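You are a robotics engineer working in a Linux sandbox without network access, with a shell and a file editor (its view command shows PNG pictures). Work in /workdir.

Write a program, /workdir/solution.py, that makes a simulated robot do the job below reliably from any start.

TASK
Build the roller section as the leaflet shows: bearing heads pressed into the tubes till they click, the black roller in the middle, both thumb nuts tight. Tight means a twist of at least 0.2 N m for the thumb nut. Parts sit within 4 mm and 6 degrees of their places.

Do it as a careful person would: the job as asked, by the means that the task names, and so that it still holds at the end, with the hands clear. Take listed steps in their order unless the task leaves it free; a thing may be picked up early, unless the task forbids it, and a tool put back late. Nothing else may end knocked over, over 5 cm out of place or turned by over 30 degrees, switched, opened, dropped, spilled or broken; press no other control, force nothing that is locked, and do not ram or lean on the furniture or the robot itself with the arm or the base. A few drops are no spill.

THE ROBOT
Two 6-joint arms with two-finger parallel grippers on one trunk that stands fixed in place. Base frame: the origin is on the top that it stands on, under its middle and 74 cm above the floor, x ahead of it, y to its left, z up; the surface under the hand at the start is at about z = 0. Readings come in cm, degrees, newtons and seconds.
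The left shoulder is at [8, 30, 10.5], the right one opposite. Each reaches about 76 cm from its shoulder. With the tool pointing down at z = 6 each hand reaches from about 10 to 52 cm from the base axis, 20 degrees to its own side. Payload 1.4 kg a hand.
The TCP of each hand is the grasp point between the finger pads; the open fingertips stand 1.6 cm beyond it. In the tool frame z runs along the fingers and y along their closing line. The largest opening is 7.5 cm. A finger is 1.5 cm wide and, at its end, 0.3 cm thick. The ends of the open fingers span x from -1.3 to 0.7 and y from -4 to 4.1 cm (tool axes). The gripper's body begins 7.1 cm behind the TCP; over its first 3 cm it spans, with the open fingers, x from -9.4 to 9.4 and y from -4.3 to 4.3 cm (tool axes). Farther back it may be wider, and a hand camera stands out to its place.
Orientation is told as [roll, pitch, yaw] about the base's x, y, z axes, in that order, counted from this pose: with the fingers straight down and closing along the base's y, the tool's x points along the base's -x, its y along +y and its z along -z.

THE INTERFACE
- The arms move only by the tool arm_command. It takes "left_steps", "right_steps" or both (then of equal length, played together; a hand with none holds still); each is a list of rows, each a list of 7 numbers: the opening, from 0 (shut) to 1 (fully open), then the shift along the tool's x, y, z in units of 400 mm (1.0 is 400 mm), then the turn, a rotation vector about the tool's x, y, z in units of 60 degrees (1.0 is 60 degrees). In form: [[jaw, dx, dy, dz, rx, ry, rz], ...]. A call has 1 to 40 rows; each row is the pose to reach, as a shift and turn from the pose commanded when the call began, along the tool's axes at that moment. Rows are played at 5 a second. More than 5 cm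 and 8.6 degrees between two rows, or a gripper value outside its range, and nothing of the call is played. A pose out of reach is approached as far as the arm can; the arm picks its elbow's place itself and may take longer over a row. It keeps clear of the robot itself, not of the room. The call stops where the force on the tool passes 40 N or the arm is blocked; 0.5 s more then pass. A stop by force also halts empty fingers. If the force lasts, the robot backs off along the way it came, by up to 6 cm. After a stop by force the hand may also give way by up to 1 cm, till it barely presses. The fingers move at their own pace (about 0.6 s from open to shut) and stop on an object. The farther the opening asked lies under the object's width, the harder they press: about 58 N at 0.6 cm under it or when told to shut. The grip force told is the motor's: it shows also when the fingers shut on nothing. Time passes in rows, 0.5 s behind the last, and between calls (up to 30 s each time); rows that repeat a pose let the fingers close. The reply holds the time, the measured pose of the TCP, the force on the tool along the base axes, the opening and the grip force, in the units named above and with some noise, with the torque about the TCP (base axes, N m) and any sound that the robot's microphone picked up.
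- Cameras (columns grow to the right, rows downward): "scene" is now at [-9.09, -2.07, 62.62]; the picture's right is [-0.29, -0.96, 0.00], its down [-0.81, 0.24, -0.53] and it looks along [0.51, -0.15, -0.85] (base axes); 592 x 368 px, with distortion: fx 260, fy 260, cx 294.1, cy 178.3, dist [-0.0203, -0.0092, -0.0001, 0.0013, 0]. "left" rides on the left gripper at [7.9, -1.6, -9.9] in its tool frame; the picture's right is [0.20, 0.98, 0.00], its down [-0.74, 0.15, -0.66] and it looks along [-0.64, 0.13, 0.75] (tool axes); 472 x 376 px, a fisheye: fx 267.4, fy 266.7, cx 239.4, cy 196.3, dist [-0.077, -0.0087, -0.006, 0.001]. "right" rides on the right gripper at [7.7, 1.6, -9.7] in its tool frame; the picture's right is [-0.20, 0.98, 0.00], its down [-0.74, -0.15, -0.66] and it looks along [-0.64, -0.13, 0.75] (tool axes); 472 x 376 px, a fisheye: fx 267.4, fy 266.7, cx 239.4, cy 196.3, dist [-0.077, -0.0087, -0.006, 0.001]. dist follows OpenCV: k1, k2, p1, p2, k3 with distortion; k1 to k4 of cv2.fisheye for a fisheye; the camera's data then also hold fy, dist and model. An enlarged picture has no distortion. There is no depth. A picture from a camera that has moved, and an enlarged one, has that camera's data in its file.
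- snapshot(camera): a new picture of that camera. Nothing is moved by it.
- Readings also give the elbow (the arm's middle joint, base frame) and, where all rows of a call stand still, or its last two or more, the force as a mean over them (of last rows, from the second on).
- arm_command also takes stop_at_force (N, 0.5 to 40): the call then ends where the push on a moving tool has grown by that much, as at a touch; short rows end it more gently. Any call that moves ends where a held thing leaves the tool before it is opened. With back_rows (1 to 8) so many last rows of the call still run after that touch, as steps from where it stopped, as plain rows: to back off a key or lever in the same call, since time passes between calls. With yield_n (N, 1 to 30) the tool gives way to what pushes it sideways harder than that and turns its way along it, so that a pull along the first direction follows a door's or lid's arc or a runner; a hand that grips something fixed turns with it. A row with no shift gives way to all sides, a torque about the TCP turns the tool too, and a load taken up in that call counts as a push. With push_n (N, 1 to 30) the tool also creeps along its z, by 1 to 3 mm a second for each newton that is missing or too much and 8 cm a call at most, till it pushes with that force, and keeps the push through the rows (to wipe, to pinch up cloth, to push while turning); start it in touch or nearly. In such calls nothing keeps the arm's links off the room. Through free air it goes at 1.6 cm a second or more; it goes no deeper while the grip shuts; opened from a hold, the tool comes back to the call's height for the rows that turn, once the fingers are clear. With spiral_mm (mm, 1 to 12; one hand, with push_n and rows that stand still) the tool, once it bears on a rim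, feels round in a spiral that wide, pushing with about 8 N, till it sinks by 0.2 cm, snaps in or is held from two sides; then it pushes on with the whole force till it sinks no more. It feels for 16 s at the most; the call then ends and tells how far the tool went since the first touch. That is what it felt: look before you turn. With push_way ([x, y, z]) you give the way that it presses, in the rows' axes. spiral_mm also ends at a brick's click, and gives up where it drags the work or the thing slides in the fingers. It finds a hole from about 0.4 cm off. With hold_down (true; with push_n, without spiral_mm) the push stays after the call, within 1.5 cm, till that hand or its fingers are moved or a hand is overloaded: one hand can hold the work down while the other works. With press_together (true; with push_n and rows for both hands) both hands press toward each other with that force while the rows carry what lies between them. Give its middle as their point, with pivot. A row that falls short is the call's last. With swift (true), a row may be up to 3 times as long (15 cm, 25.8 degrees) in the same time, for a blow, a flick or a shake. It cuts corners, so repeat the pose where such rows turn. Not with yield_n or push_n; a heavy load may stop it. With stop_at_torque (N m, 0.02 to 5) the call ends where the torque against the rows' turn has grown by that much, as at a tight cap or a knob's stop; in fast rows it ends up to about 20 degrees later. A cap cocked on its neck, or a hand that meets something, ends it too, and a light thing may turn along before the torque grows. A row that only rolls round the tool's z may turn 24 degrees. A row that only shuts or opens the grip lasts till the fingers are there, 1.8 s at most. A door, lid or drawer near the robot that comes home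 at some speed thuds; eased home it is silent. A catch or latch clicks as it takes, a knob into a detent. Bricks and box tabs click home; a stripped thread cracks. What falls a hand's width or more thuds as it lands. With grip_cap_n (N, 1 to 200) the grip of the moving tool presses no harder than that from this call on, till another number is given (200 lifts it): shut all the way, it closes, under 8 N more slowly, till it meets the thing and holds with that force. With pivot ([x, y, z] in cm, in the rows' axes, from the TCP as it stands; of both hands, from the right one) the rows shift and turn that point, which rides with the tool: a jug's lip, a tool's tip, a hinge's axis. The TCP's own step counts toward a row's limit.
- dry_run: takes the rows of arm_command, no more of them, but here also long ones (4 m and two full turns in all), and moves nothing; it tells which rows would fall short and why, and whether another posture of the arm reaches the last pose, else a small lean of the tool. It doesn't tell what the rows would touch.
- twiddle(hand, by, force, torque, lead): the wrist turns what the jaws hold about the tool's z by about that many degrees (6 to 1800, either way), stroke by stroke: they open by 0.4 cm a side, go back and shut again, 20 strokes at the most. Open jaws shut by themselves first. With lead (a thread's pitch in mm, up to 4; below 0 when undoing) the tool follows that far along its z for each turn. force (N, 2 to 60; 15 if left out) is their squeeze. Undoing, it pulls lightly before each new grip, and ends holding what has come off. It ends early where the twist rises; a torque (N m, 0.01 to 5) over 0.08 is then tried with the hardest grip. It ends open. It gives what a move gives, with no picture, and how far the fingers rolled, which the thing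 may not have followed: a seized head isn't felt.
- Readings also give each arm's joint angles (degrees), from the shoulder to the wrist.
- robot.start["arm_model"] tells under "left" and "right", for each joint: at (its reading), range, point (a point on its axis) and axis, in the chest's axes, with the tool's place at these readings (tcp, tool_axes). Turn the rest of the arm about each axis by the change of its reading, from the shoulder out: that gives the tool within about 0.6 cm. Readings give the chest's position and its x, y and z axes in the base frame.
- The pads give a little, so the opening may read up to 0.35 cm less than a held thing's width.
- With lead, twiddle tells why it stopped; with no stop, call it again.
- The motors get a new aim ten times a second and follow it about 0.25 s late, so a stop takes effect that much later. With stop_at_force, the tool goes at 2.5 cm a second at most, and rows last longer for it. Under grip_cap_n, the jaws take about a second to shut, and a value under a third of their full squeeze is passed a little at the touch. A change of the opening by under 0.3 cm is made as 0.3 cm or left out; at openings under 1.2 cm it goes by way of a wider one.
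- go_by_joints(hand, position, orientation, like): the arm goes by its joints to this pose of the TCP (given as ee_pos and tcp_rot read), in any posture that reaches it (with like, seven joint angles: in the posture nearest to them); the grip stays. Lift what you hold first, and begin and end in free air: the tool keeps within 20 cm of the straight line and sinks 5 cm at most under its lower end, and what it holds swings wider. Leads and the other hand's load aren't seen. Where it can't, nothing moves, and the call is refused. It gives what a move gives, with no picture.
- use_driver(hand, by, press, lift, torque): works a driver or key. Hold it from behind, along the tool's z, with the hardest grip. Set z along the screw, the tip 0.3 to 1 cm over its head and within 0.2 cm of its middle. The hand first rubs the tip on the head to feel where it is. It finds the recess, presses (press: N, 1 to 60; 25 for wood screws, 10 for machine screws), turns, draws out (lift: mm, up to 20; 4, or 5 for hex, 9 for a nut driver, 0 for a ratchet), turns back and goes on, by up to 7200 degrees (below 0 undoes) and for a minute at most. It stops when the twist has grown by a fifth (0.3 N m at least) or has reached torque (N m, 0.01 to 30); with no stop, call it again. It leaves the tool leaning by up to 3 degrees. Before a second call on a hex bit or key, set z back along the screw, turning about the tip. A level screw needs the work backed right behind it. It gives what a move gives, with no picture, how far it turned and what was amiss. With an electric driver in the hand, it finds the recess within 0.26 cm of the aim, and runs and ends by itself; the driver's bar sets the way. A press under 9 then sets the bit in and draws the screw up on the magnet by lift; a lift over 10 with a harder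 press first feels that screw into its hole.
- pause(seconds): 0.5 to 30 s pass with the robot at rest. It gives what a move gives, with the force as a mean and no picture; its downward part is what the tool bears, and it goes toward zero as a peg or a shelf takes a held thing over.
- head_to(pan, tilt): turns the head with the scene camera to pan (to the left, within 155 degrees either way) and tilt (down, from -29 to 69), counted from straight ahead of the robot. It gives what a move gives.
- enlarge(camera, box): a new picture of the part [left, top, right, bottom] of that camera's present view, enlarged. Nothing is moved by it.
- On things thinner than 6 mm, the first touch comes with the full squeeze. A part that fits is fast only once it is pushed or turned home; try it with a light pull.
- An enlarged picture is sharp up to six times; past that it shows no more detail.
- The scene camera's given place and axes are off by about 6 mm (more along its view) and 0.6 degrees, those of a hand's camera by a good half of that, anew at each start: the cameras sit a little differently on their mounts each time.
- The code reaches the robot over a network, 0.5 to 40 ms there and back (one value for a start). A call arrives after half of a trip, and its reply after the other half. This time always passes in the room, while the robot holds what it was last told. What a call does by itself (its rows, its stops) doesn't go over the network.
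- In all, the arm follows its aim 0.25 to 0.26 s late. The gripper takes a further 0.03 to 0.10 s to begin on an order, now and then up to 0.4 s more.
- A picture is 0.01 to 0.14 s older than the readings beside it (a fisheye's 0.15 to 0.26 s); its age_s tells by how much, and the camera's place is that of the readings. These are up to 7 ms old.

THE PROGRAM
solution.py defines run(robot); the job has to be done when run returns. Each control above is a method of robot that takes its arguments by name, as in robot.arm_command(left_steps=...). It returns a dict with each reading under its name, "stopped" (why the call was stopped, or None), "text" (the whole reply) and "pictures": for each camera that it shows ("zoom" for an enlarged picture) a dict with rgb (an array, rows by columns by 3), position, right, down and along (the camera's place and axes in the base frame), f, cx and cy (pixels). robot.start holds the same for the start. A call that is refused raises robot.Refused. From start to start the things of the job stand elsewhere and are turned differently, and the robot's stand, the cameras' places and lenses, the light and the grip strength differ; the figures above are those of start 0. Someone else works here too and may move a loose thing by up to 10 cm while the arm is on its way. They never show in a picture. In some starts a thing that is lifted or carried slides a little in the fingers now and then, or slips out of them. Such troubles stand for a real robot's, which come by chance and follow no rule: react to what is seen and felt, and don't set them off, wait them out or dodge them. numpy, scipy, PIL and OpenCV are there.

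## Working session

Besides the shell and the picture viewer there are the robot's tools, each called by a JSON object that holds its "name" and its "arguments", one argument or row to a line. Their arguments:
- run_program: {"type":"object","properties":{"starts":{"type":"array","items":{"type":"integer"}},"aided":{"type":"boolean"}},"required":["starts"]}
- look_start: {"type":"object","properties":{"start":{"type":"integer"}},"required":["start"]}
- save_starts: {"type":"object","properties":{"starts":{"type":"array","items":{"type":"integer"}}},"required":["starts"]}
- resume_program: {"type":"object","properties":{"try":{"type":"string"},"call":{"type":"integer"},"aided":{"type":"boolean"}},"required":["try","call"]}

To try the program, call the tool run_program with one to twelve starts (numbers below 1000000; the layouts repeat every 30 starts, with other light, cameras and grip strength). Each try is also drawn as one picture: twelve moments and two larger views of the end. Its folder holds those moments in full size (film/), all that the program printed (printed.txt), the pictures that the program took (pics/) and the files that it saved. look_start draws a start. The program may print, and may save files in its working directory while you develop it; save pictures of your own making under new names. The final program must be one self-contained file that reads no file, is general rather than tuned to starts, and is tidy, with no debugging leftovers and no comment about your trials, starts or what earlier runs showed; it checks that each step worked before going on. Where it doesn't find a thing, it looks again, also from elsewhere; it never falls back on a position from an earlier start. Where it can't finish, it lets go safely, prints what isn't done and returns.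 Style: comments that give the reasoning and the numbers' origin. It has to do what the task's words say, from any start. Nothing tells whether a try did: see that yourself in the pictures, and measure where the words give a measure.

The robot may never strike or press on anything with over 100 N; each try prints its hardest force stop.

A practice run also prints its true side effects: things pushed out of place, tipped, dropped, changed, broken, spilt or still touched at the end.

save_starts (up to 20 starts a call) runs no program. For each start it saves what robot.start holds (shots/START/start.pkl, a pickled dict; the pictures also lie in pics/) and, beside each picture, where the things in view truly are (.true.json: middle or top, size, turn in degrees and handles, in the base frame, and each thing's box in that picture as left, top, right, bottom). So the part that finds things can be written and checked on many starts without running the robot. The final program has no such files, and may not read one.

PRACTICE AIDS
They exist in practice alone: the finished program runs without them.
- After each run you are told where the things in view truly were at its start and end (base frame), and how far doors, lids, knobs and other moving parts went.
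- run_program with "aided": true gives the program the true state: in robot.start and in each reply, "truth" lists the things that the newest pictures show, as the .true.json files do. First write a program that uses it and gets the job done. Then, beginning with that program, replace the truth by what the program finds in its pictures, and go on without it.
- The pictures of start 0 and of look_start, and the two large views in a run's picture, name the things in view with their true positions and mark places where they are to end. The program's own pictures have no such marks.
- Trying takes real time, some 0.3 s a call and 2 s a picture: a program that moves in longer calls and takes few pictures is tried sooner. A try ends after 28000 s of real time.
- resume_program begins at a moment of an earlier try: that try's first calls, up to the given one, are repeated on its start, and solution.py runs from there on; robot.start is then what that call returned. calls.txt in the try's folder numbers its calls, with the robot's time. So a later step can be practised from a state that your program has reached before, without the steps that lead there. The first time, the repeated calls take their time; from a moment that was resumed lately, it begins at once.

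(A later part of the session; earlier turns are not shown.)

```bash
cd /workdir; ls -la src dev tmp | head -120; wc -l src/*.py; cat mk.sh
```

```text
dev:
total 92
drwxr-xr-x  2 agent agent 4096 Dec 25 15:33 .
drwxr-xr-x 10 agent agent 4096 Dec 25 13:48 ..
-rw-r--r--  1 agent agent 1750 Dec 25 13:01 base0.py
-rw-r--r--  1 agent agent 3289 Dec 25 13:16 base1.py
-rw-r--r--  1 agent agent 1677 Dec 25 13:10 cam.py
-rw-r--r--  1 agent agent 4337 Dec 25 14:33 dbg.py
-rw-r--r--  1 agent agent 1085 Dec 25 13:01 e1.py
-rw-r--r--  1 agent agent 1176 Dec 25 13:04 e2.py
-rw-r--r--  1 agent agent 1080 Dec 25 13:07 e3.py
-rw-r--r--  1 agent agent 1464 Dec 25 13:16 e4.py
-rw-r--r--  1 agent agent 1431 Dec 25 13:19 e5.py
-rw-r--r--  1 agent agent 1282 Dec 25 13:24 e6.py
-rw-r--r--  1 agent agent 1719 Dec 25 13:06 kin.py
-rw-r--r--  1 agent agent 2091 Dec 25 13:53 x1.py
-rw-r--r--  1 agent agent  933 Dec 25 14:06 x2.py
-rw-r--r--  1 agent agent  286 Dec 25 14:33 x3.py
-rw-r--r--  1 agent agent 1452 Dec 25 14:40 x4.py
-rw-r--r--  1 agent agent 1419 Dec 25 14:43 x5.py
-rw-r--r--  1 agent agent  458 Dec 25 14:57 x6.py
-rw-r--r--  1 agent agent  262 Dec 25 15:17 x7.py
-rw-r--r--  1 agent agent 1219 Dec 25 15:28 x8.py
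-rw-r--r--  1 agent agent 1271 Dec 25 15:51 x9.py

src:
total 128
drwxr-xr-x  2 agent agent  4096 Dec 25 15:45 .
drwxr-xr-x 10 agent agent  4096 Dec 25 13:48 ..
-rw-r--r--  1 agent agent   539 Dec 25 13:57 p0_head.py
-rw-r--r--  1 agent agent  2626 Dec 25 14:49 p1_geo.py
-rw-r--r--  1 agent agent 11157 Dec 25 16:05 p2_shapes.py
-rw-r--r--  1 agent agent 11679 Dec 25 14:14 p3_vision.py
-rw-r--r--  1 agent agent  5810 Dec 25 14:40 p4_kin.py
-rw-r--r--  1 agent agent  7244 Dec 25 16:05 p5_find.py
-rw-r--r--  1 agent agent  2876 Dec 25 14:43 p5b_kinds.py
-rw-r--r--  1 agent agent 16049 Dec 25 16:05 p6_arm.py
-rw-r--r--  1 agent agent 17229 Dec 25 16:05 p7_cell.py
-rw-r--r--  1 agent agent 16701 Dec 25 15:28 p8_hands.py
-rw-r--r--  1 agent agent  9985 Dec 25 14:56 p9_job.py

tmp:
total 140732
drwxr-xr-x  3 agent agent     4096 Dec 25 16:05 .
drwxr-xr-x 10 agent agent     4096 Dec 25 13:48 ..
-rw-r--r--  1 agent agent     1029 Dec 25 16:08 a.txt
-rw-r--r--  1 agent agent      934 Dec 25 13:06 a1.py
-rw-r--r--  1 agent agent     2814 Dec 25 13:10 a2.py
-rw-r--r--  1 agent agent     2933 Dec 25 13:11 a3.py
-rw-r--r--  1 agent agent     1457 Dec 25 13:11 a4.py
-rw-r--r--  1 agent agent     1567 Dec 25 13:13 a5.py
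-rw-r--r--  1 agent agent     1017 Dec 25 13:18 a6.py
-rw-r--r--  1 agent agent     2484 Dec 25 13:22 a7.py
-rw-r--r--  1 agent agent      780 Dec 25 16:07 b.txt
-rw-r--r--  1 agent agent      428 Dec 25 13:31 b1.py
-rw-r--r--  1 agent agent      690 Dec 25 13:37 b2.py
-rw-r--r--  1 agent agent     1136 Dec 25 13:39 b3.py
-rw-r--r--  1 agent agent      959 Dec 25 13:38 b4.py
-rw-r--r--  1 agent agent     1285 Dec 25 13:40 b5.py
-rw-r--r--  1 agent agent      874 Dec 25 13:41 b6.py
-rw-r--r--  1 agent agent     1909 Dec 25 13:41 b7.py
-rw-r--r--  1 agent agent     1182 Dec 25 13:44 b8.py
-rw-r--r--  1 agent agent      447 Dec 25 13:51 c1.py
-rw-r--r--  1 agent agent     1278 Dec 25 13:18 cal0.py
-rw-r--r--  1 agent agent      675 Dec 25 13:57 d1.py
-rw-r--r--  1 agent agent      905 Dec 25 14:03 d2.py
-rw-r--r--  1 agent agent     2262 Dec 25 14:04 d3.py
-rw-r--r--  1 agent agent     1044 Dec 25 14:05 d4.py
-rw-r--r--  1 agent agent     1917 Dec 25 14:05 d5.py
-rw-r--r--  1 agent agent     1718 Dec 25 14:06 d6.py
-rw-r--r--  1 agent agent      356 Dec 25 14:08 d7.py
-rw-r--r--  1 agent agent      172 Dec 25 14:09 d8.py
-rw-r--r--  1 agent agent     1017 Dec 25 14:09 d9.py
-rw-r--r--  1 agent agent     1160 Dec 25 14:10 e1.py
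-rw-r--r--  1 agent agent     1066 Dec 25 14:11 e2.py
-rw-r--r--  1 agent agent     1395 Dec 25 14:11 e3.py
-rw-r--r--  1 agent agent      378 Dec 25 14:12 e4.py
-rw-r--r--  1 agent agent     1755 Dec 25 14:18 e5.py
-rw-r--r--  1 agent agent      193 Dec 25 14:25 f1.py
-rw-r--r--  1 agent agent     1269 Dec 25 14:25 f2.py
-rw-r--r--  1 agent agent     1677 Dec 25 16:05 f3.py
-rw-r--r--  1 agent agent     4019 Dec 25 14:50 fake.py
-rw-r--r--  1 agent agent      456 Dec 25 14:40 fits.py
-rw-r--r--  1 agent agent 36911454 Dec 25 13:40 fv.pkl
-rw-r--r--  1 agent agent      725 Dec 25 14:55 g1.py
-rw-r--r--  1 agent agent      575 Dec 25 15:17 g2.py
-rw-r--r--  1 agent agent      686 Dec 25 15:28 g3.py
-rw-r--r--  1 agent agent      245 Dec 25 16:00 g4.py
-rw-r--r--  1 agent agent   106406 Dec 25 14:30 inv0.pkl
-rw-r--r--  1 agent agent   106726 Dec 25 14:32 inv13.pkl
-rw-r--r--  1 agent agent   105827 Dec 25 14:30 inv14.pkl
-rw-r--r--  1 agent agent   106022 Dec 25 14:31 inv17.pkl
-rw-r--r--  1 agent agent   106022 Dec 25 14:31 inv18.pkl
-rw-r--r--  1 agent agent   106566 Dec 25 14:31 inv2.pkl
-rw-r--r--  1 agent agent   105987 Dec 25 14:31 inv8.pkl
-rw-r--r--  1 agent agent      331 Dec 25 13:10 lib.py
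-rw-r--r--  1 agent agent  2735065 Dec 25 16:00 m.png
-rw-r--r--  1 agent agent  1542037 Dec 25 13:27 m2.png
-rw-r--r--  1 agent agent  1855982 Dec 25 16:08 ma.png
-rw-r--r--  1 agent agent  1368200 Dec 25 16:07 mb.png
-rw-r--r--  1 agent agent      679 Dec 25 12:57 mont.py
-rw-r--r--  1 agent agent     1922 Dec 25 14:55 o1.txt
-rw-r--r--  1 agent agent     1837 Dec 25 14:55 o2.txt
-rw-r--r--  1 agent agent 37116797 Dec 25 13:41 ov.pkl
-rw-r--r--  1 agent agent   118589 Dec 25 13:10 pnp.pkl
-rw-r--r--  1 agent agent    52184 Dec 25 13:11 pnp2.pkl
-rw-r--r--  1 agent agent   473555 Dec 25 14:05 seg.pkl
drwxr-xr-x  2 agent agent     4096 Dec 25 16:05 src_v1
-rw-r--r--  1 agent agent      649 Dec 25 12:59 tr.py
-rw-r--r--  1 agent agent     4628 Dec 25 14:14 v.py
-rw-r--r--  1 agent agent     1985 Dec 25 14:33 w.py
-rw-r--r--  1 agent agent 60946873 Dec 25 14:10 zooms.pkl
    22 src/p0_head.py
    82 src/p1_geo.py
   205 src/p2_shapes.py
   215 src/p3_vision.py
   108 src/p4_kin.py
   143 src/p5_find.py
    55 src/p5b_kinds.py
   324 src/p6_arm.py
   313 src/p7_cell.py
   300 src/p8_hands.py
   201 src/p9_job.py
  1968 total
#!/bin/bash
# mk.sh main.py [checkpoint.pkl] : development build
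cd /workdir; cat src/p[0-9]*.py "$1" > solution.py
if [ -n "$2" ]; then python -c "
import base64,zlib,sys; print('RESUME=',base64.b64encode(zlib.compress(open('$2','rb').read())))" >> solution.py; fi
cat dev/dbg.py >> solution.py; python -m py_compile solution.py; wc -l solution.py
```

```bash
cd /workdir; cat src/p0*.py src/p1*.py src/p2*.py
```

```text
"""Build the roller section with two arms.

Lengths are in cm, angles in radians, forces in N. A pose is a 4 x 4 matrix in the base frame.
"""
import copy

import cv2
import numpy as np
from scipy.optimize import least_squares
from scipy.sparse.csgraph import dijkstra
from scipy.spatial.distance import cdist
from scipy.spatial.transform import Rotation

DEG = np.pi / 180
X, Y, Z = np.eye(3)
RANDOM = np.random.default_rng(0)


class Setback(Exception):
    """A step did not go as planned; it is tried anew from what is seen then."""


# ---------------------------------------------------------------- poses

def pose(place=(0, 0, 0), turn=(0, 0, 0)):
    """Poses from places and rotation vectors; both may be arrays of them."""
    place, turn = np.broadcast_arrays(np.asarray(place, float), np.asarray(turn, float))
    out = np.zeros(place.shape[:-1] + (4, 4))
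    out[..., :3, :3] = Rotation.from_rotvec(turn.reshape(-1, 3).copy()).as_matrix().reshape(turn.shape + (3,))
    out[..., :3, 3] = place
    out[..., 3, 3] = 1
    return out


def spin(axis, angles):
    return pose(turn=np.multiply.outer(angles, axis))


def inverse(T):
    return np.linalg.inv(T)


def carry(T, points):
    """Points (n x 3) given in the frame T, in the outer frame; T may be an array of poses."""
    return points @ np.swapaxes(T[..., :3, :3], -1, -2) + T[..., None, :3, 3]


def rotvec(R):
    return Rotation.from_matrix(R.reshape(-1, 3, 3)).as_rotvec().reshape(R.shape[:-2] + (3,))


def nudged(T, step):
    """T shifted by step[:3] and turned about its own origin by step[3:], in the outer axes."""
    out = pose(turn=step[..., 3:]) @ T
    out[..., :3, 3] = T[..., :3, 3] + step[..., :3]
    return out


def gap(T, base):
    """The step that nudges base to T."""
    turn = rotvec(T[..., :3, :3] @ np.swapaxes(base[..., :3, :3], -1, -2))
    return np.concatenate([T[..., :3, 3] - base[..., :3, 3], turn], -1)


def shifted(T, by):
    return pose(by) @ T


def norm(v):
    return np.sqrt(np.einsum('...i,...i', v, v))


def unit(v):
    return v / (norm(v)[..., None] + 1e-12)


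def angle(a, b):
    return np.arccos(np.clip(np.sum(unit(a) * unit(b), -1), -1, 1))


def pointed(T, direction):
    """T turned the shortest way so that its z axis lies along direction."""
    axis = np.cross(T[:3, 2], direction) + 1e-9 * T[:3, 0]
    return nudged(T, np.r_[0, 0, 0, unit(axis) * angle(T[:3, 2], direction)])


def nearest_turn(T, like):
    """T turned about its own z axis so that it is most like another pose."""
    return shifted(pointed(like, T[:3, 2]), T[:3, 3] - like[:3, 3])


def spread(shift, degrees, axes=None):
    """Covariance of a pose from its standard deviations, along the axes of the pose `axes` if given."""
    cov = np.diag(np.r_[np.broadcast_to(shift, 3), np.broadcast_to(degrees, 3) * DEG] ** 2)
    both = np.kron(np.eye(2), np.eye(3) if axes is None else axes[:3, :3])
    return both @ cov @ both.T


def slopes(function, at, step=1e-4):
    """Jacobian by differences; the derivatives run along the last axis."""
    base = function(at)
    return np.stack([(function(at + step * e) - base) / step for e in np.eye(len(at))], -1)


# ---------------------------------------------------------------- shapes

def box(xs, ys, zs, tint=None):
    low, high = np.array([xs, ys, zs], float).T
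    return (low + high) / 2, (high - low) / 2, False, tint


def rod(radius, zs, tint=None, at=(0, 0)):
    return np.r_[at, np.mean(zs)], np.array([radius, radius, (zs[1] - zs[0]) / 2]), True, tint


def circle(count):
    turns = (np.arange(count) + .5) * 2 * np.pi / count
    return np.c_[np.cos(turns), np.sin(turns), np.zeros(count)]


def between(a, b, pitch):
    """Points about `pitch` apart on a line, leaving out its ends."""
    a, b = np.asarray(a, float), np.asarray(b, float)
    count = max(1, int(round(norm(b - a) / pitch)))
    return a + np.outer((np.arange(count) + .5) / count, b - a)


def box_lines(centre, half):
    return [(centre + half * (a * p + b * q - r), centre + half * (a * p + b * q + r))
            for p, q, r in ((X, Y, Z), (Y, Z, X), (Z, X, Y)) for a in (-1, 1) for b in (-1, 1)]


class Shape:
    """Boxes and upright rods, with the edges that show in a picture: lines, rings and the rods' outlines.

    A ring is (radius, z) about the shape's z axis. Edges are sampled `pitch` apart.
    """

    def __init__(self, solids, rings=(), lines=(), pitch=.5):
        self.solids, self.rings, self.lines, self.pitch = list(solids), list(rings), list(lines), pitch
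        self.centres, self.halves, self.round = (np.array([s[i] for s in solids]) for i in range(3))
        points, ways = [np.zeros((0, 3))], [np.zeros((0, 3))]
        for radius, z in rings:
            out = circle(int(2 * np.pi * radius / pitch) + 4)
            points.append(radius * out + z * Z)
            ways.append(np.cross(Z, out))
        for a, b in lines:
            points.append(between(a, b, pitch))
            ways.append(np.tile(unit(np.subtract(b, a)), (len(points[-1]), 1)))
        self.points, self.ways = np.vstack(points), np.vstack(ways)
        patches = [self._surface(*solid[:3]) for solid in solids]
        self.skin = np.vstack(patches)
        self.tints = np.repeat([solid[3] for solid in solids], [len(p) for p in patches])
        self.low, self.high = (self.centres - self.halves).min(0), (self.centres + self.halves).max(0)
        self.middle, self.size = (self.low + self.high) / 2, norm(self.high - self.low)

    def _surface(self, centre, half, is_round):
        pitch = 2 * self.pitch
        if is_round:
            out = half[0] * circle(int(2 * np.pi * half[0] / pitch) + 3)
            rims = [out + z for z in between(-half * Z, half * Z, pitch)]
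            return centre + np.vstack(rims + [.85 * out + side * half * Z for side in (-1, 1)])
        faces = [side * half * r + a + between(-half * q, half * q, pitch)
                 for p, q, r in ((X, Y, Z), (Y, Z, X), (Z, X, Y)) for side in (-1, 1)
                 for a in between(-half * p, half * p, pitch)]
        return centre + np.vstack(faces)

    def distance(self, points):
        """Signed distance of points, given in the shape's frame."""
        best = np.inf
        for centre, half, is_round, _ in self.solids:
            d = np.abs(points - centre)
            if is_round:
                d = np.stack([np.hypot(d[..., 0], d[..., 1]), d[..., 2]], -1) - half[1:]
            else:
                d = d - half
            best = np.minimum(best, norm(np.maximum(d, 0)) + np.minimum(d.max(-1), 0))
        return best

    def hides(self, eye, points, shrink=.02):
        """Whether the shape stands between the eye and each point."""
        start, half = eye - self.centres, np.maximum(self.halves - shrink, .01)
        way = (points - eye)[:, None] + 1e-9
        ends = (np.stack([-half, half])[:, None] - start) / way
        enter, leave = ends.min(0).max(-1), ends.max(0).min(-1)
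        a, b = (way[..., :2] ** 2).sum(-1), (way[..., :2] * start[:, :2]).sum(-1)
        root = np.sqrt(np.maximum(b * b - a * ((start[:, :2] ** 2).sum(-1) - half[:, 0] ** 2), 0))
        enter = np.where(self.round, np.maximum(enter, (-b - root) / a), enter)
        leave = np.where(self.round, np.minimum(leave, (-b + root) / a), leave)
        return (np.maximum(enter, 0) < np.minimum(leave, 1)).any(1)

    def outline(self, eye):
        """Points and directions of the edges that the shape itself does not hide from the eye."""
        points, ways = [self.points], [self.ways]
        for centre, half in zip(self.centres[self.round], self.halves[self.round]):
            toward = (eye - centre) * (X + Y)
            if norm(toward) > 1.5 * half[0]:
                near = half[0] / norm(toward)
                for side in (-1, 1):
                    foot = centre + half[0] * (near * unit(toward)
                                               + side * np.sqrt(1 - near ** 2) * np.cross(Z, unit(toward)))
                    points.append(between(foot - half * Z, foot + half * Z, self.pitch))
                    ways.append(np.tile(Z, (len(points[-1]), 1)))
        points, ways = np.vstack(points), np.vstack(ways)
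        keep = ~self.hides(eye, points) & (np.abs(np.sum(ways * unit(points - eye), 1)) < .95)
        return points[keep], ways[keep]


class Assembly:
    """Shapes at fixed poses, which serve together as one shape."""

    def __init__(self, parts):
        self.parts = [(shape, T, inverse(T)) for shape, T, *_ in parts]
        self.points = np.vstack([carry(T, shape.points) for shape, T, _ in self.parts])
        self.skin = np.vstack([carry(T, shape.skin) for shape, T, _ in self.parts])
        self.tints = np.concatenate([shape.tints for shape, *_ in self.parts])
        self.low, self.high = (f(np.vstack([self.points, self.skin]), 0) for f in (np.min, np.max))
        self.middle, self.size = (self.low + self.high) / 2, norm(self.high - self.low)

    def distance(self, points):
        return np.min([shape.distance(carry(back, points)) for shape, _, back in self.parts], 0)

    def hides(self, eye, points, shrink=.02):
        return np.any([shape.hides(carry(back, eye[None])[0], carry(back, points), shrink)
                       for shape, _, back in self.parts], 0)

    def outline(self, eye):
        edges = [(T, *shape.outline(carry(back, eye[None])[0])) for shape, T, back in self.parts]
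        points = np.vstack([carry(T, points) for T, points, _ in edges])
        keep = ~self.hides(eye, points)
        return points[keep], np.vstack([ways @ T[:3, :3].T for T, _, ways in edges])[keep]


# The kit's measures, taken from enlarged pictures of its parts.
# Frame: x runs along its walls; it is the same when turned by half a turn.
WALL_TOP, WALL_IN, WALL_OUT, FRAME_END, FEET, PLATE = 4.9, 7.4, 9.0, 11.25, .18, .7
NOTCH_PITCH, NOTCH_HALF, NOTCH_FLOOR, NOTCH_BEVEL = 7.5, .55, 3.5, .3
STUD, STUD_TOP, PIN_TOP = np.array([3.75, -8.2, 0]), 8.6, 6.35


def frame_shape():
    profile = [(-FRAME_END, FEET), (-FRAME_END, WALL_TOP)]
    for middle in NOTCH_PITCH * np.arange(-1, 2):
        flank = [(NOTCH_HALF + NOTCH_BEVEL, WALL_TOP), (NOTCH_HALF, WALL_TOP - NOTCH_BEVEL), (NOTCH_HALF, NOTCH_FLOOR)]
        profile += [(middle - x, z) for x, z in flank] + [(middle + x, z) for x, z in flank[::-1]]
    profile += [(FRAME_END, WALL_TOP), (FRAME_END, FEET)]
    length = (-FRAME_END, FRAME_END)
    solids, lines = [box(length, (-WALL_OUT, WALL_OUT), (FEET, PLATE), 'plain')], []
    for side in (-1, 1):
        across = sorted((side * WALL_IN, side * WALL_OUT))
        solids.append(box(length, across, (FEET, NOTCH_FLOOR), 'plain'))
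        for middle in NOTCH_PITCH * np.arange(-1.5, 2):
            ends = middle + np.array([-1, 1]) * (NOTCH_PITCH / 2 - NOTCH_HALF)
            solids.append(box(np.clip(ends, *length), across, (NOTCH_FLOOR, WALL_TOP - NOTCH_BEVEL)))
            ends -= np.array([-1, 1]) * NOTCH_BEVEL
            solids.append(box(np.clip(ends, *length), across, (WALL_TOP - NOTCH_BEVEL, WALL_TOP), 'plain'))
        solids.append(rod(.28, (WALL_TOP, STUD_TOP), at=side * STUD[:2]))
        solids.append(rod(.3, (WALL_TOP, PIN_TOP - .2), at=side * STUD[:2] * (-1, 1)))
        for y in across:
            lines += [((a[0], y, a[1]), (b[0], y, b[1])) for a, b in zip(profile, profile[1:])]
        lines += [((x, across[0], z), (x, across[1], z)) for x, z in profile[1:-1]]
        lines += [((-FRAME_END, side * y, z), (FRAME_END, side * y, z)) for y, z in ((WALL_OUT, FEET), (WALL_IN, PLATE))]
        lines += [((side * FRAME_END, -y, z), (side * FRAME_END, y, z)) for y, z in ((WALL_OUT, FEET), (WALL_IN, PLATE))]
    return Shape(solids, lines=lines, pitch=.8)


FRAME = frame_shape()
# Head: z runs from the plug to the axle, from the face of the flange that meets the tube.
PLUG, FLANGE, HUB_TOP, AXLE_TOP, AXLE_RADIUS = 1.4, .35, .8, 2.45, .5
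HEAD_RODS = [(2.5, (0, FLANGE), 'blue'), (1.2, (FLANGE, HUB_TOP - .1), None), (AXLE_RADIUS, (HUB_TOP - .1, AXLE_TOP - .1), None)]
HEAD_RINGS = [(2.5, 0), (2.5, FLANGE), (1.65, FLANGE + .06), (1.2, HUB_TOP - .1), (.4, AXLE_TOP)]
HEAD = Shape([rod(*part) for part in HEAD_RODS] + [rod(2.24, (.2 - PLUG, 0), 'blue'), rod(2., (-PLUG, .2 - PLUG))],
             rings=HEAD_RINGS + [(2.02, -PLUG)], pitch=.35)
TUBE_RADIUS, TUBE_END = 2.5, 6.5


def roller_shape(tint, heads):
    """A tube with no head, with one at its +z end, or with two."""
    solids, rings = [rod(TUBE_RADIUS, (-TUBE_END, TUBE_END), tint)], []
    for end in (1, -1)[:heads]:
        solids += [rod(radius, np.sort(end * (TUBE_END + np.array(zs))), tint) for radius, zs, tint in HEAD_RODS]
        rings += [(radius, end * (TUBE_END + z)) for radius, z in HEAD_RINGS]
    for end in (1, -1)[heads:]:
        rings += [(TUBE_RADIUS, end * TUBE_END), (2.28, end * TUBE_END)]
    return Shape(solids, rings, pitch=.45)


STEEL, BLACK = ([roller_shape(tint, heads) for heads in range(3)] for tint in ('pale', 'dark'))
# Guide: z runs along it, x along its two holes.
GUIDE_HALF = np.array([1.2, .9, 11.25])
GUIDE = Shape([box(*np.outer(GUIDE_HALF, (-1, 1)), 'yellow')], lines=box_lines(np.zeros(3), GUIDE_HALF) + [
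    (centre + .35 * a[[2, 0, 1]], centre + .35 * b[[2, 0, 1]])
    for centre in (x * X + z * Z for x in (-1.2, 1.2) for z in (-3.75, 3.75))
    for a, b in zip(circle(10), np.roll(circle(10), 1, 0))])
# Nut: z runs from its collar to its knurled head, from the collar's face.
NUT_RADIUS, NUT_COLLAR, NUT_TOP = 1.31, .7, 1.8
NUT = Shape([rod(NUT_RADIUS, (NUT_COLLAR, NUT_TOP), 'dark'), rod(.69, (0, NUT_COLLAR), 'dark')],
            rings=[(NUT_RADIUS, NUT_COLLAR), (NUT_RADIUS, NUT_TOP), (.69, 0), (.34, 0), (.34, NUT_TOP)], pitch=.25)
BOARD_TOP = 1.2
BOARD = Shape([box((-13, 13), (-13.5, 13.5), (0, BOARD_TOP), 'plain')],
              lines=box_lines(BOARD_TOP / 2 * Z, np.array([13, 13.5, BOARD_TOP / 2])), pitch=1.5)
# The leaflet, an A3 sheet on a board that leans back; the survey shows its lowest strip.
LEAFLET_LEAN = 28.5
LEAFLET_FOOT = Shape([box((0, .3), (-21.3, 21.3), (0, 8), 'pale')], pitch=1., lines=[
    (-21.3 * Y, 21.3 * Y), *((y * Y, y * Y + 8 * Z) for y in (-21.3, 21.3))])
LEAFLET = Shape([box((-.3, 15), (-21.6, 21.6), (-8, 30))], pitch=9)
BLOCK = Shape([rod(2.5, (0, 2.4), 'plain')], rings=[(2.5, 0), (2.5, 2.4), (1.3, 2.4)])
```

```bash
cd /workdir; cat src/p3*.py src/p4*.py
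```

```text
# ---------------------------------------------------------------- pictures

def camera_pose(picture):
    T = pose(picture['position'])
    T[:3, :3] = Rotation.from_matrix(np.array([picture[k] for k in ('right', 'down', 'along')]).T).as_matrix()
    return T


class Lens:
    """Maps points in a camera's frame to pixels."""

    def __init__(self, picture):
        self.focal = np.array([picture['f'], picture.get('fy', picture['f'])])
        self.centre = np.array([picture['cx'], picture['cy']])
        self.dist = picture.get('dist')
        self.fisheye = picture.get('model') == 'fisheye'
        self.size = np.array(picture['rgb'].shape[1::-1])

    def pixels(self, points):
        flat = points[..., :2] / np.maximum(points[..., 2:], .1)
        radius = norm(flat)[..., None] + 1e-9
        if self.fisheye:
            off = np.arctan(radius)
            flat = flat * off * np.polyval([*self.dist[::-1], 1], off * off) / radius
        elif self.dist is not None:
            flat = flat * np.polyval([self.dist[1], self.dist[0], 1], np.minimum(radius, 2) ** 2)
        return flat * self.focal + self.centre

    def covers(self, pixels, rim=4):
        inside = ((pixels > rim) & (pixels < self.size - 1 - rim)).all(-1)
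        # The fisheye's picture ends in a circle of about 255 px.
        return inside & (norm(pixels - self.centre) < 245) if self.fisheye else inside


class View:
    """A picture with the true pose of its camera, prepared for matching edges and colours."""
    BINS = 8

    def __init__(self, picture, T, balls=np.zeros((0, 4))):
        self.lens, self.T, self.balls, self.rgb = Lens(picture), T, balls, picture['rgb']
        red, green, blue = cv2.split(cv2.GaussianBlur(self.rgb.astype(np.float32), (0, 0), 1.2) + 8)
        grey = (red + green + blue) / 3
        # Ratios, so that neither the light's strength nor a shadow matters much.
        self.colours = {'blue': (blue > 1.45 * red) & (blue > 1.12 * green),
                        'yellow': (red > 1.6 * blue) & (green > 1.4 * blue) & (green > .62 * red),
                        'dark': (grey < .7 * np.median(grey)) & (np.abs(red - blue) < .3 * grey)}
        self.colours['top'] = green > 1.07 * np.maximum(red, blue)
        self.colours['plain'] = ~(self.colours['top'] | self.colours['blue'] | (red > 1.6 * blue))
        self.colours['pale'] = self.colours['plain'] & ~self.colours['dark']
        # Colour counts extra: grey metal and the green top can be equally bright.
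        planes = cv2.GaussianBlur(self.rgb.astype(np.float32), (0, 0), .8)
        planes += .6 * (planes - planes.mean(2, keepdims=True))
        self.dx, self.dy = (cv2.Sobel(planes, cv2.CV_32F, i, 1 - i) / 8 for i in (1, 0))
        xx, yy, xy = (np.einsum('ijk,ijk->ij', a, b) for a, b in ((self.dx,) * 2, (self.dy,) * 2, (self.dx, self.dy)))
        strength = np.sqrt((xx + yy + np.hypot(xx - yy, 2 * xy)) / 2)
        self.faint = 2.2 * max(np.percentile(strength, 35), .6)
        facing = np.arctan2(2 * xy, xx - yy) / 2
        edges = cv2.Canny(*((20 * strength * f(facing)).astype(np.int16) for f in (np.cos, np.sin)),
                          20 * self.faint, 32 * self.faint, L2gradient=True) > 0
        bins = facing * self.BINS / np.pi
        self.to_edge = np.stack([cv2.distanceTransform(
            np.uint8(~edges | (np.abs((bins - k + self.BINS / 2) % self.BINS - self.BINS / 2) > .9)), cv2.DIST_L2, 3)
            for k in range(self.BINS)])

    def project(self, T, points):
        return self.lens.pixels(carry(inverse(self.T) @ T, points))

    def scale(self, T):
        """Pixels per cm at T."""
        return self.lens.focal[0] / norm(T[:3, 3] - self.T[:3, 3])

    def shows(self, T, points, others, near=False):
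        """Which points are in the picture and hidden neither by the arms nor by other things."""
        eye, world = self.T[:3, 3], carry(T, points)
        keep = self.lens.covers(self.project(T, points))
        reach, centres = norm(world - eye), self.balls[:, :3] - eye
        along = unit(world - eye) @ centres.T
        keep &= ~((norm(centres) ** 2 - along ** 2 < (1.4 * self.balls[:, 3]) ** 2)
                  & (along > 2 * self.balls[:, 3]) & (along < reach[:, None])).any(1)
        for other in others:
            local = carry(inverse(other.T), np.vstack([eye, world]))
            keep &= ~other.shape.hides(local[0], local[1:], shrink=-.1 if near else .1)
        return keep

    def edges(self, shape, T, others=(), hidden=False):
        """The edge points of a shape at T that should show, and their normals in the picture."""
        points, ways = shape.outline((inverse(T) @ self.T)[:3, 3])
        keep = slice(None) if hidden else self.shows(T, points, others)
        along = unit(self.project(T, points[keep] + .01 * ways[keep]) - self.project(T, points[keep]))
        return points[keep], along[:, ::-1] * (1, -1)

    def patches(self, shape, T, others=(), hidden=False):
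        """The points on the coloured faces of a shape at T that should show, and their colours."""
        eye = (inverse(T) @ self.T)[:3, 3]
        pick = np.flatnonzero(shape.tints.astype(bool))
        pick = pick[::1 + len(pick) // 200]
        pick = pick[~shape.hides(eye, shape.skin[pick] + .05 * unit(eye - shape.skin[pick]), shrink=0)]
        if not hidden:
            pick = pick[self.shows(T, shape.skin[pick], others)]
        return shape.skin[pick], shape.tints[pick]

    def sample(self, maps, pixels, *first):
        u, v = (np.clip(np.rint(pixels[..., i]).astype(int), 0, self.lens.size[i] - 1) for i in (0, 1))
        return maps[(*first, v, u)]

    def bins(self, normals):
        return np.rint(np.arctan2(normals[:, 1], normals[:, 0]) * self.BINS / np.pi).astype(int) % self.BINS

    def colour_share(self, T, points, tints):
        pixels = self.project(T, points)
        return sum(self.sample(self.colours[tint], pixels[..., tints == tint, :]).sum(-1)
                   for tint in set(tints)) / max(len(tints), 1)

    def offsets(self, pixels, normals, reach):
        """How far along its normal each point lies from the nearest edge of its direction; 99 with none in reach."""
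        steps = np.arange(-np.ceil(reach) - 1, np.ceil(reach) + 2)
        where = (pixels[:, None] + steps[:, None] * normals[:, None]).astype(np.float32)
        dx, dy = (cv2.remap(d, where, None, cv2.INTER_CUBIC) for d in (self.dx, self.dy))
        nx, ny = normals.T[:, :, None, None]
        across, along = norm(dx * nx + dy * ny), norm(dy * nx - dx * ny)
        before, here, after = across[:, :-2], across[:, 1:-1], across[:, 2:]
        peak = (here >= before) & (here > after) & (here > self.faint) & (along[:, 1:-1] < .6 * here)
        peak &= here > .25 * across.max(1, keepdims=True)
        found = np.where(peak, steps[1:-1] + .5 * (after - before) / np.maximum(2 * here - before - after, 1e-6), 99)
        return found[np.arange(len(found)), np.abs(found).argmin(1)]


class Sight:
    """A shape's pose as fitted to a picture, with its covariance and the share of edges and colours that agree."""

    def __init__(self, T, cov, edges=0., colour=0., count=0):
        self.T, self.cov, self.edges, self.colour, self.count = T, cov, edges, colour, count
        self.score = edges + .5 * min(colour, .8)


def sensitivity(view, T, points, normals):
    """Pixels that each edge point moves along its normal for a step of the pose."""
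    moved = view.project(nudged(T, np.vstack([np.zeros(6), 1e-4 * np.eye(6)])), points)
    return np.einsum('kni,ni->nk', moved[1:] - moved[0], normals) / 1e-4


def anneal(view, shape, guess, cov, others):
    """Search the poses that cov allows for the one whose edges and colours match best, from coarse to fine."""
    root = np.linalg.cholesky(cov)
    blur = max(view.scale(guess) * shape.size / 40, 1.5)
    crowd, best = None, guess
    while True:
        points, normals = view.edges(shape, best, others)
        if len(points) < 8:
            return best
        pick = RANDOM.permutation(len(points))[:90]
        points, normals = points[pick], normals[pick]
        patch, tints = (a[::3] for a in view.patches(shape, best, others))
        # Steps are drawn so that each moves the edges by about the present blur.
        effect = sensitivity(view, best, points, normals) @ root / blur
        stiffness = np.eye(6) + effect.T @ effect / len(points)
        if crowd is None:
            crowd = RANDOM.normal(size=(int(np.clip(60 * np.sqrt(np.linalg.det(stiffness)), 200, 12000)), 6))
            crowd[0] = 0
        else:
            steps = RANDOM.normal(size=(400, 6)) @ np.linalg.cholesky(np.linalg.inv(stiffness)).T
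            crowd = np.vstack([crowd, crowd[RANDOM.integers(len(crowd), size=400)] + .6 * steps])
        poses = nudged(guess, crowd @ root.T)
        near = view.sample(view.to_edge, view.project(poses, points), view.bins(normals))
        merit = (1 / (1 + (near / blur) ** 2)).mean(1) + .4 * view.colour_share(poses, patch, tints)
        order = np.argsort(.002 * norm(crowd) ** 2 - merit)
        crowd, best = crowd[order[:25]], poses[order[0]]
        if blur < 1.2:
            return best
        blur *= .78


def fit(view, shape, guess, cov, others=(), search=True):
    """The most likely pose of a shape in a view, given a guess with its covariance."""
    T = anneal(view, shape, guess, cov, others) if search else guess
    prior = np.linalg.inv(cov)
    # Edges are found to about 0.4 px, and the shapes are true to about 0.015 cm.
    noise = np.hypot(.4, .015 * view.scale(T))
    for width in noise * np.array([4, 3, 2.5, 2, 2, 2]):
        points, normals = view.edges(shape, T, others)
        if len(points) < 8:
            return Sight(guess, cov)
        miss = view.offsets(view.project(T, points), normals, 2 * width)
        effect = sensitivity(view, T, points, normals)
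        # Neighbouring points err together, so all of them count as 30 at the most.
        weight = np.maximum(1 - (miss / (2 * width)) ** 2, 0) ** 2 * min(1, 30 / len(points)) / noise ** 2
        known = prior + effect.T @ (weight[:, None] * effect)
        T = nudged(T, np.linalg.solve(known, effect.T @ (weight * miss) - prior @ gap(T, guess)))
    return Sight(T, np.linalg.inv(known), np.mean(1 / (1 + (miss / (2 * noise)) ** 4)),
                 view.colour_share(T, *view.patches(shape, T, others)), len(points))


TOP_COLOUR = np.array([98, 124, 100])


def stitched(tiles, focal=1000):
    """One picture from enlarged tiles that share a camera pose."""
    lenses = [Lens(tile) for tile in tiles]
    corners = np.array([(np.array([(0, 0), lens.size - 1]) - lens.centre) / lens.focal for lens in lenses]) * focal
    centre = -np.floor(corners.min((0, 1)))
    size = np.ceil(corners.max((0, 1)) + centre).astype(int)
    rgb, filled = np.zeros((size[1], size[0], 3), np.float32), np.zeros(size[::-1], bool)
    for tile, lens in zip(tiles, lenses):
        grow = focal / lens.focal
        warp = np.c_[np.diag(grow), centre - grow * lens.centre], tuple(size), None
        layer = cv2.warpAffine(np.float32(tile['rgb']), *warp, cv2.INTER_CUBIC, cv2.BORDER_REPLICATE)
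        inside = cv2.warpAffine(np.ones(lens.size[::-1], np.uint8), *warp, cv2.INTER_NEAREST) > 0
        if (inside & filled).any():     # each tile has its own exposure
            layer *= np.median((rgb[inside & filled] + 1) / (layer[inside & filled] + 1))
        rgb[~filled] = layer[~filled]
        filled |= inside
    rgb *= TOP_COLOUR / np.median(rgb, (0, 1))      # the top fills most of it: this undoes the light's cast
    return {'rgb': np.uint8(np.clip(rgb, 0, 255)), 'f': focal, 'cx': centre[0], 'cy': centre[1]}


# ---------------------------------------------------------------- an arm's geometry

JOINTS = [0, 1, 3, 4, 5, 6]     # the third of the seven readings is no joint
STRETCHED = np.array([0, 0, 90, 0, 90, 0]) * DEG    # readings with the upper arm upright and all else level
AXES = np.array([Z, Y, Y, Y, Z, X])
LEVEL_TOOL = spin(Y, 90 * DEG)
OPEN = 7.5


def finger_balls():
    """Balls (x, y, z, radius) that fill one finger, y counted from its pad; a wedge that widens toward -x."""
    balls = []
    for z in (1.44, .9, .3, -.3, -1., -1.7, -2.6, -3.6, -4.7, -5.8, -6.8):
        radius = np.interp(z, (-6.8, -1.6, 1.4), (1.35, .33, .16))
        back = np.interp(z, (-6.8, -3.8, -1.6, 0, 1.4), (-9.4, -4.6, -2.3, -1.2, -.65))
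        count = int(np.ceil((.7 - back) / max(2 * radius, .55)))
        balls += [(x, radius, z, radius) for x in np.linspace(back + radius, .7 - radius, count)]
    return np.array(balls)


FINGER = finger_balls()
PALM = np.array([(x, y, -8.4, 1.4) for x in np.linspace(-8.2, -.4, 4) for y in np.linspace(-3.1, 3.1, 4)]
                + [(-4.4, 0, -12, 3.3), (-4.4, 0, -15.5, 3.6), (-8, 0, -11.5, 2.)])


class Chain:
    """Closed-form kinematics of an arm: a waist, three parallel hinges, a side swing and a roll."""

    def __init__(self, start, hand):
        model = start['arm_model'][hand]
        points = np.vstack([np.array(model['point'])[JOINTS], model['tcp']]) + start['chest position']
        axes = unit(np.array(model['axis'])[JOINTS])
        for i, change in enumerate(STRETCHED - np.array(model['at'])[JOINTS] * DEG):
            turn = spin(axes[i], change)
            points[i + 1:] = carry(turn, points[i + 1:] - points[i]) + points[i]
            axes[i + 1:] = carry(turn, axes[i + 1:])
        # The arms mirror each other, so some joints count the other way.
        self.signs = np.sign(np.sum(axes * AXES, 1))
        self.limits = np.sort((np.array(model['range'])[JOINTS] * DEG - STRETCHED[:, None]) * self.signs[:, None])
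        self.foot = pose(points[0] * (X + Y))
        wrist = np.array([points[4, 0], points[0, 1], points[3, 2]])
        self.links = np.diff([self.foot[:3, 3], *points[1:4], wrist, points[6]], axis=0) * (X + Z)
        tool = self.tool_reading(start, hand)
        self.mount = inverse(tool) @ camera_pose(start['pictures'][hand])
        eye = self.mount[:3, 3]
        self.stalk = np.array([(*(eye - 1.2 * self.mount[:3, 2]), 1.7)]
                              + [(*p, .9) for p in between(eye - 2 * Z, (-2, 0, -13), 2.)])

    @staticmethod
    def tool_reading(reply, hand):
        T = pose(reply[hand + '_ee_pos'])
        T[:3, :3] = Rotation.from_euler('xyz', reply[hand + '_tcp_rot'], degrees=True).as_matrix() * (-1, 1, -1)
        return T

    def frames(self, q):
        """The frames behind the six joints, and the tool's."""
        T, out = self.foot, []
        for i, (link, axis) in enumerate(zip([0 * Z, *self.links[:4], 0 * Z], AXES)):
            T = T @ pose(link, np.multiply.outer(q[..., i], axis))
            out.append(T)
        return out + [T @ pose(self.links[4]) @ LEVEL_TOOL]

    def forward(self, q):
        return self.frames(q)[-1]

    def backward(self, T):
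        """Joint angles for tool poses, elbow up; NaN out of reach. Limits are not looked at."""
        T = inverse(self.foot) @ T
        R = T[..., :3, :3] @ LEVEL_TOOL[:3, :3].T
        wrist = T[..., :3, 3] - R @ self.links[4]
        waist = np.arctan2(wrist[..., 1], wrist[..., 0])
        M = spin(Z, -waist)[..., :3, :3] @ R
        pitch = np.arctan2(-M[..., 2, 0], M[..., 0, 0])
        # In the arm's plane, as complex numbers x - iz, a turn about y is a multiplication.
        shoulder, upper, fore, last = self.links[:4] @ (1, 0, -1j)
        goal = norm(wrist[..., :2]) - 1j * wrist[..., 2] - last * np.exp(1j * pitch) - shoulder
        cosine = (abs(goal) ** 2 - abs(upper) ** 2 - abs(fore) ** 2) / (2 * abs(upper * fore))
        elbow = np.where(abs(cosine) < .995, np.arccos(np.clip(cosine, -1, 1)), np.nan) - np.angle(fore / upper)
        lean = np.angle(goal * np.conj(upper + fore * np.exp(1j * elbow)))
        return np.stack([waist, lean, elbow, pitch - lean - elbow, np.arcsin(np.clip(M[..., 1, 0], -1, 1)),
                         np.arctan2(-M[..., 1, 2], M[..., 1, 1])], -1)

    def slack(self, q):
        """The angle left to the nearest joint limit; negative beyond one."""
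        return np.nan_to_num(np.minimum(q - self.limits[:, 0], self.limits[:, 1] - q).min(-1), nan=-9)

    def torques(self, q, point, force, twist=0 * Z):
        """Joint torques (N m) that make the hand exert a twist (N m), and a force at a point of the tool frame."""
        frames = self.frames(q)
        at = carry(frames[6], np.array([point], float))[..., 0, :]
        return np.stack([np.sum(T[..., :3, :3] @ axis * (np.cross((at - T[..., :3, 3]) / 100, force) + twist), -1)
                         for T, axis in zip(frames, AXES)], -1)

    def hand_balls(self, width):
        finger = FINGER + (0, width / 2, 0, 0)
        return np.vstack([finger, finger * (1, -1, 1, 1), PALM, self.stalk])

    def balls(self, q, width):
        """Balls (x, y, z, radius) that fill the fingers, the palm and the links, in that order."""
        frames = self.frames(q)
        parts = [(frames[6], self.hand_balls(width)),
                 (frames[3], np.array([(0, 0, 0, 4.3), (4, 0, 1, 4), (7.4, 0, 4, 3.8), (7.4, 0, 7, 3.8)])),
                 (frames[2], np.array([(0, 0, 0, 5)] + [(x, 0, 5.5, 4.2) for x in range(3, 23, 4)])),
                 (frames[1], np.array([(0, 0, z, 4.8) for z in range(20, -4, -4)]))]
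        return np.concatenate([np.concatenate([carry(T, b[:, :3]), np.broadcast_to(b[:, 3:], q.shape[:-1] + (len(b), 1))], -1)
                               for T, b in parts], -2)
```

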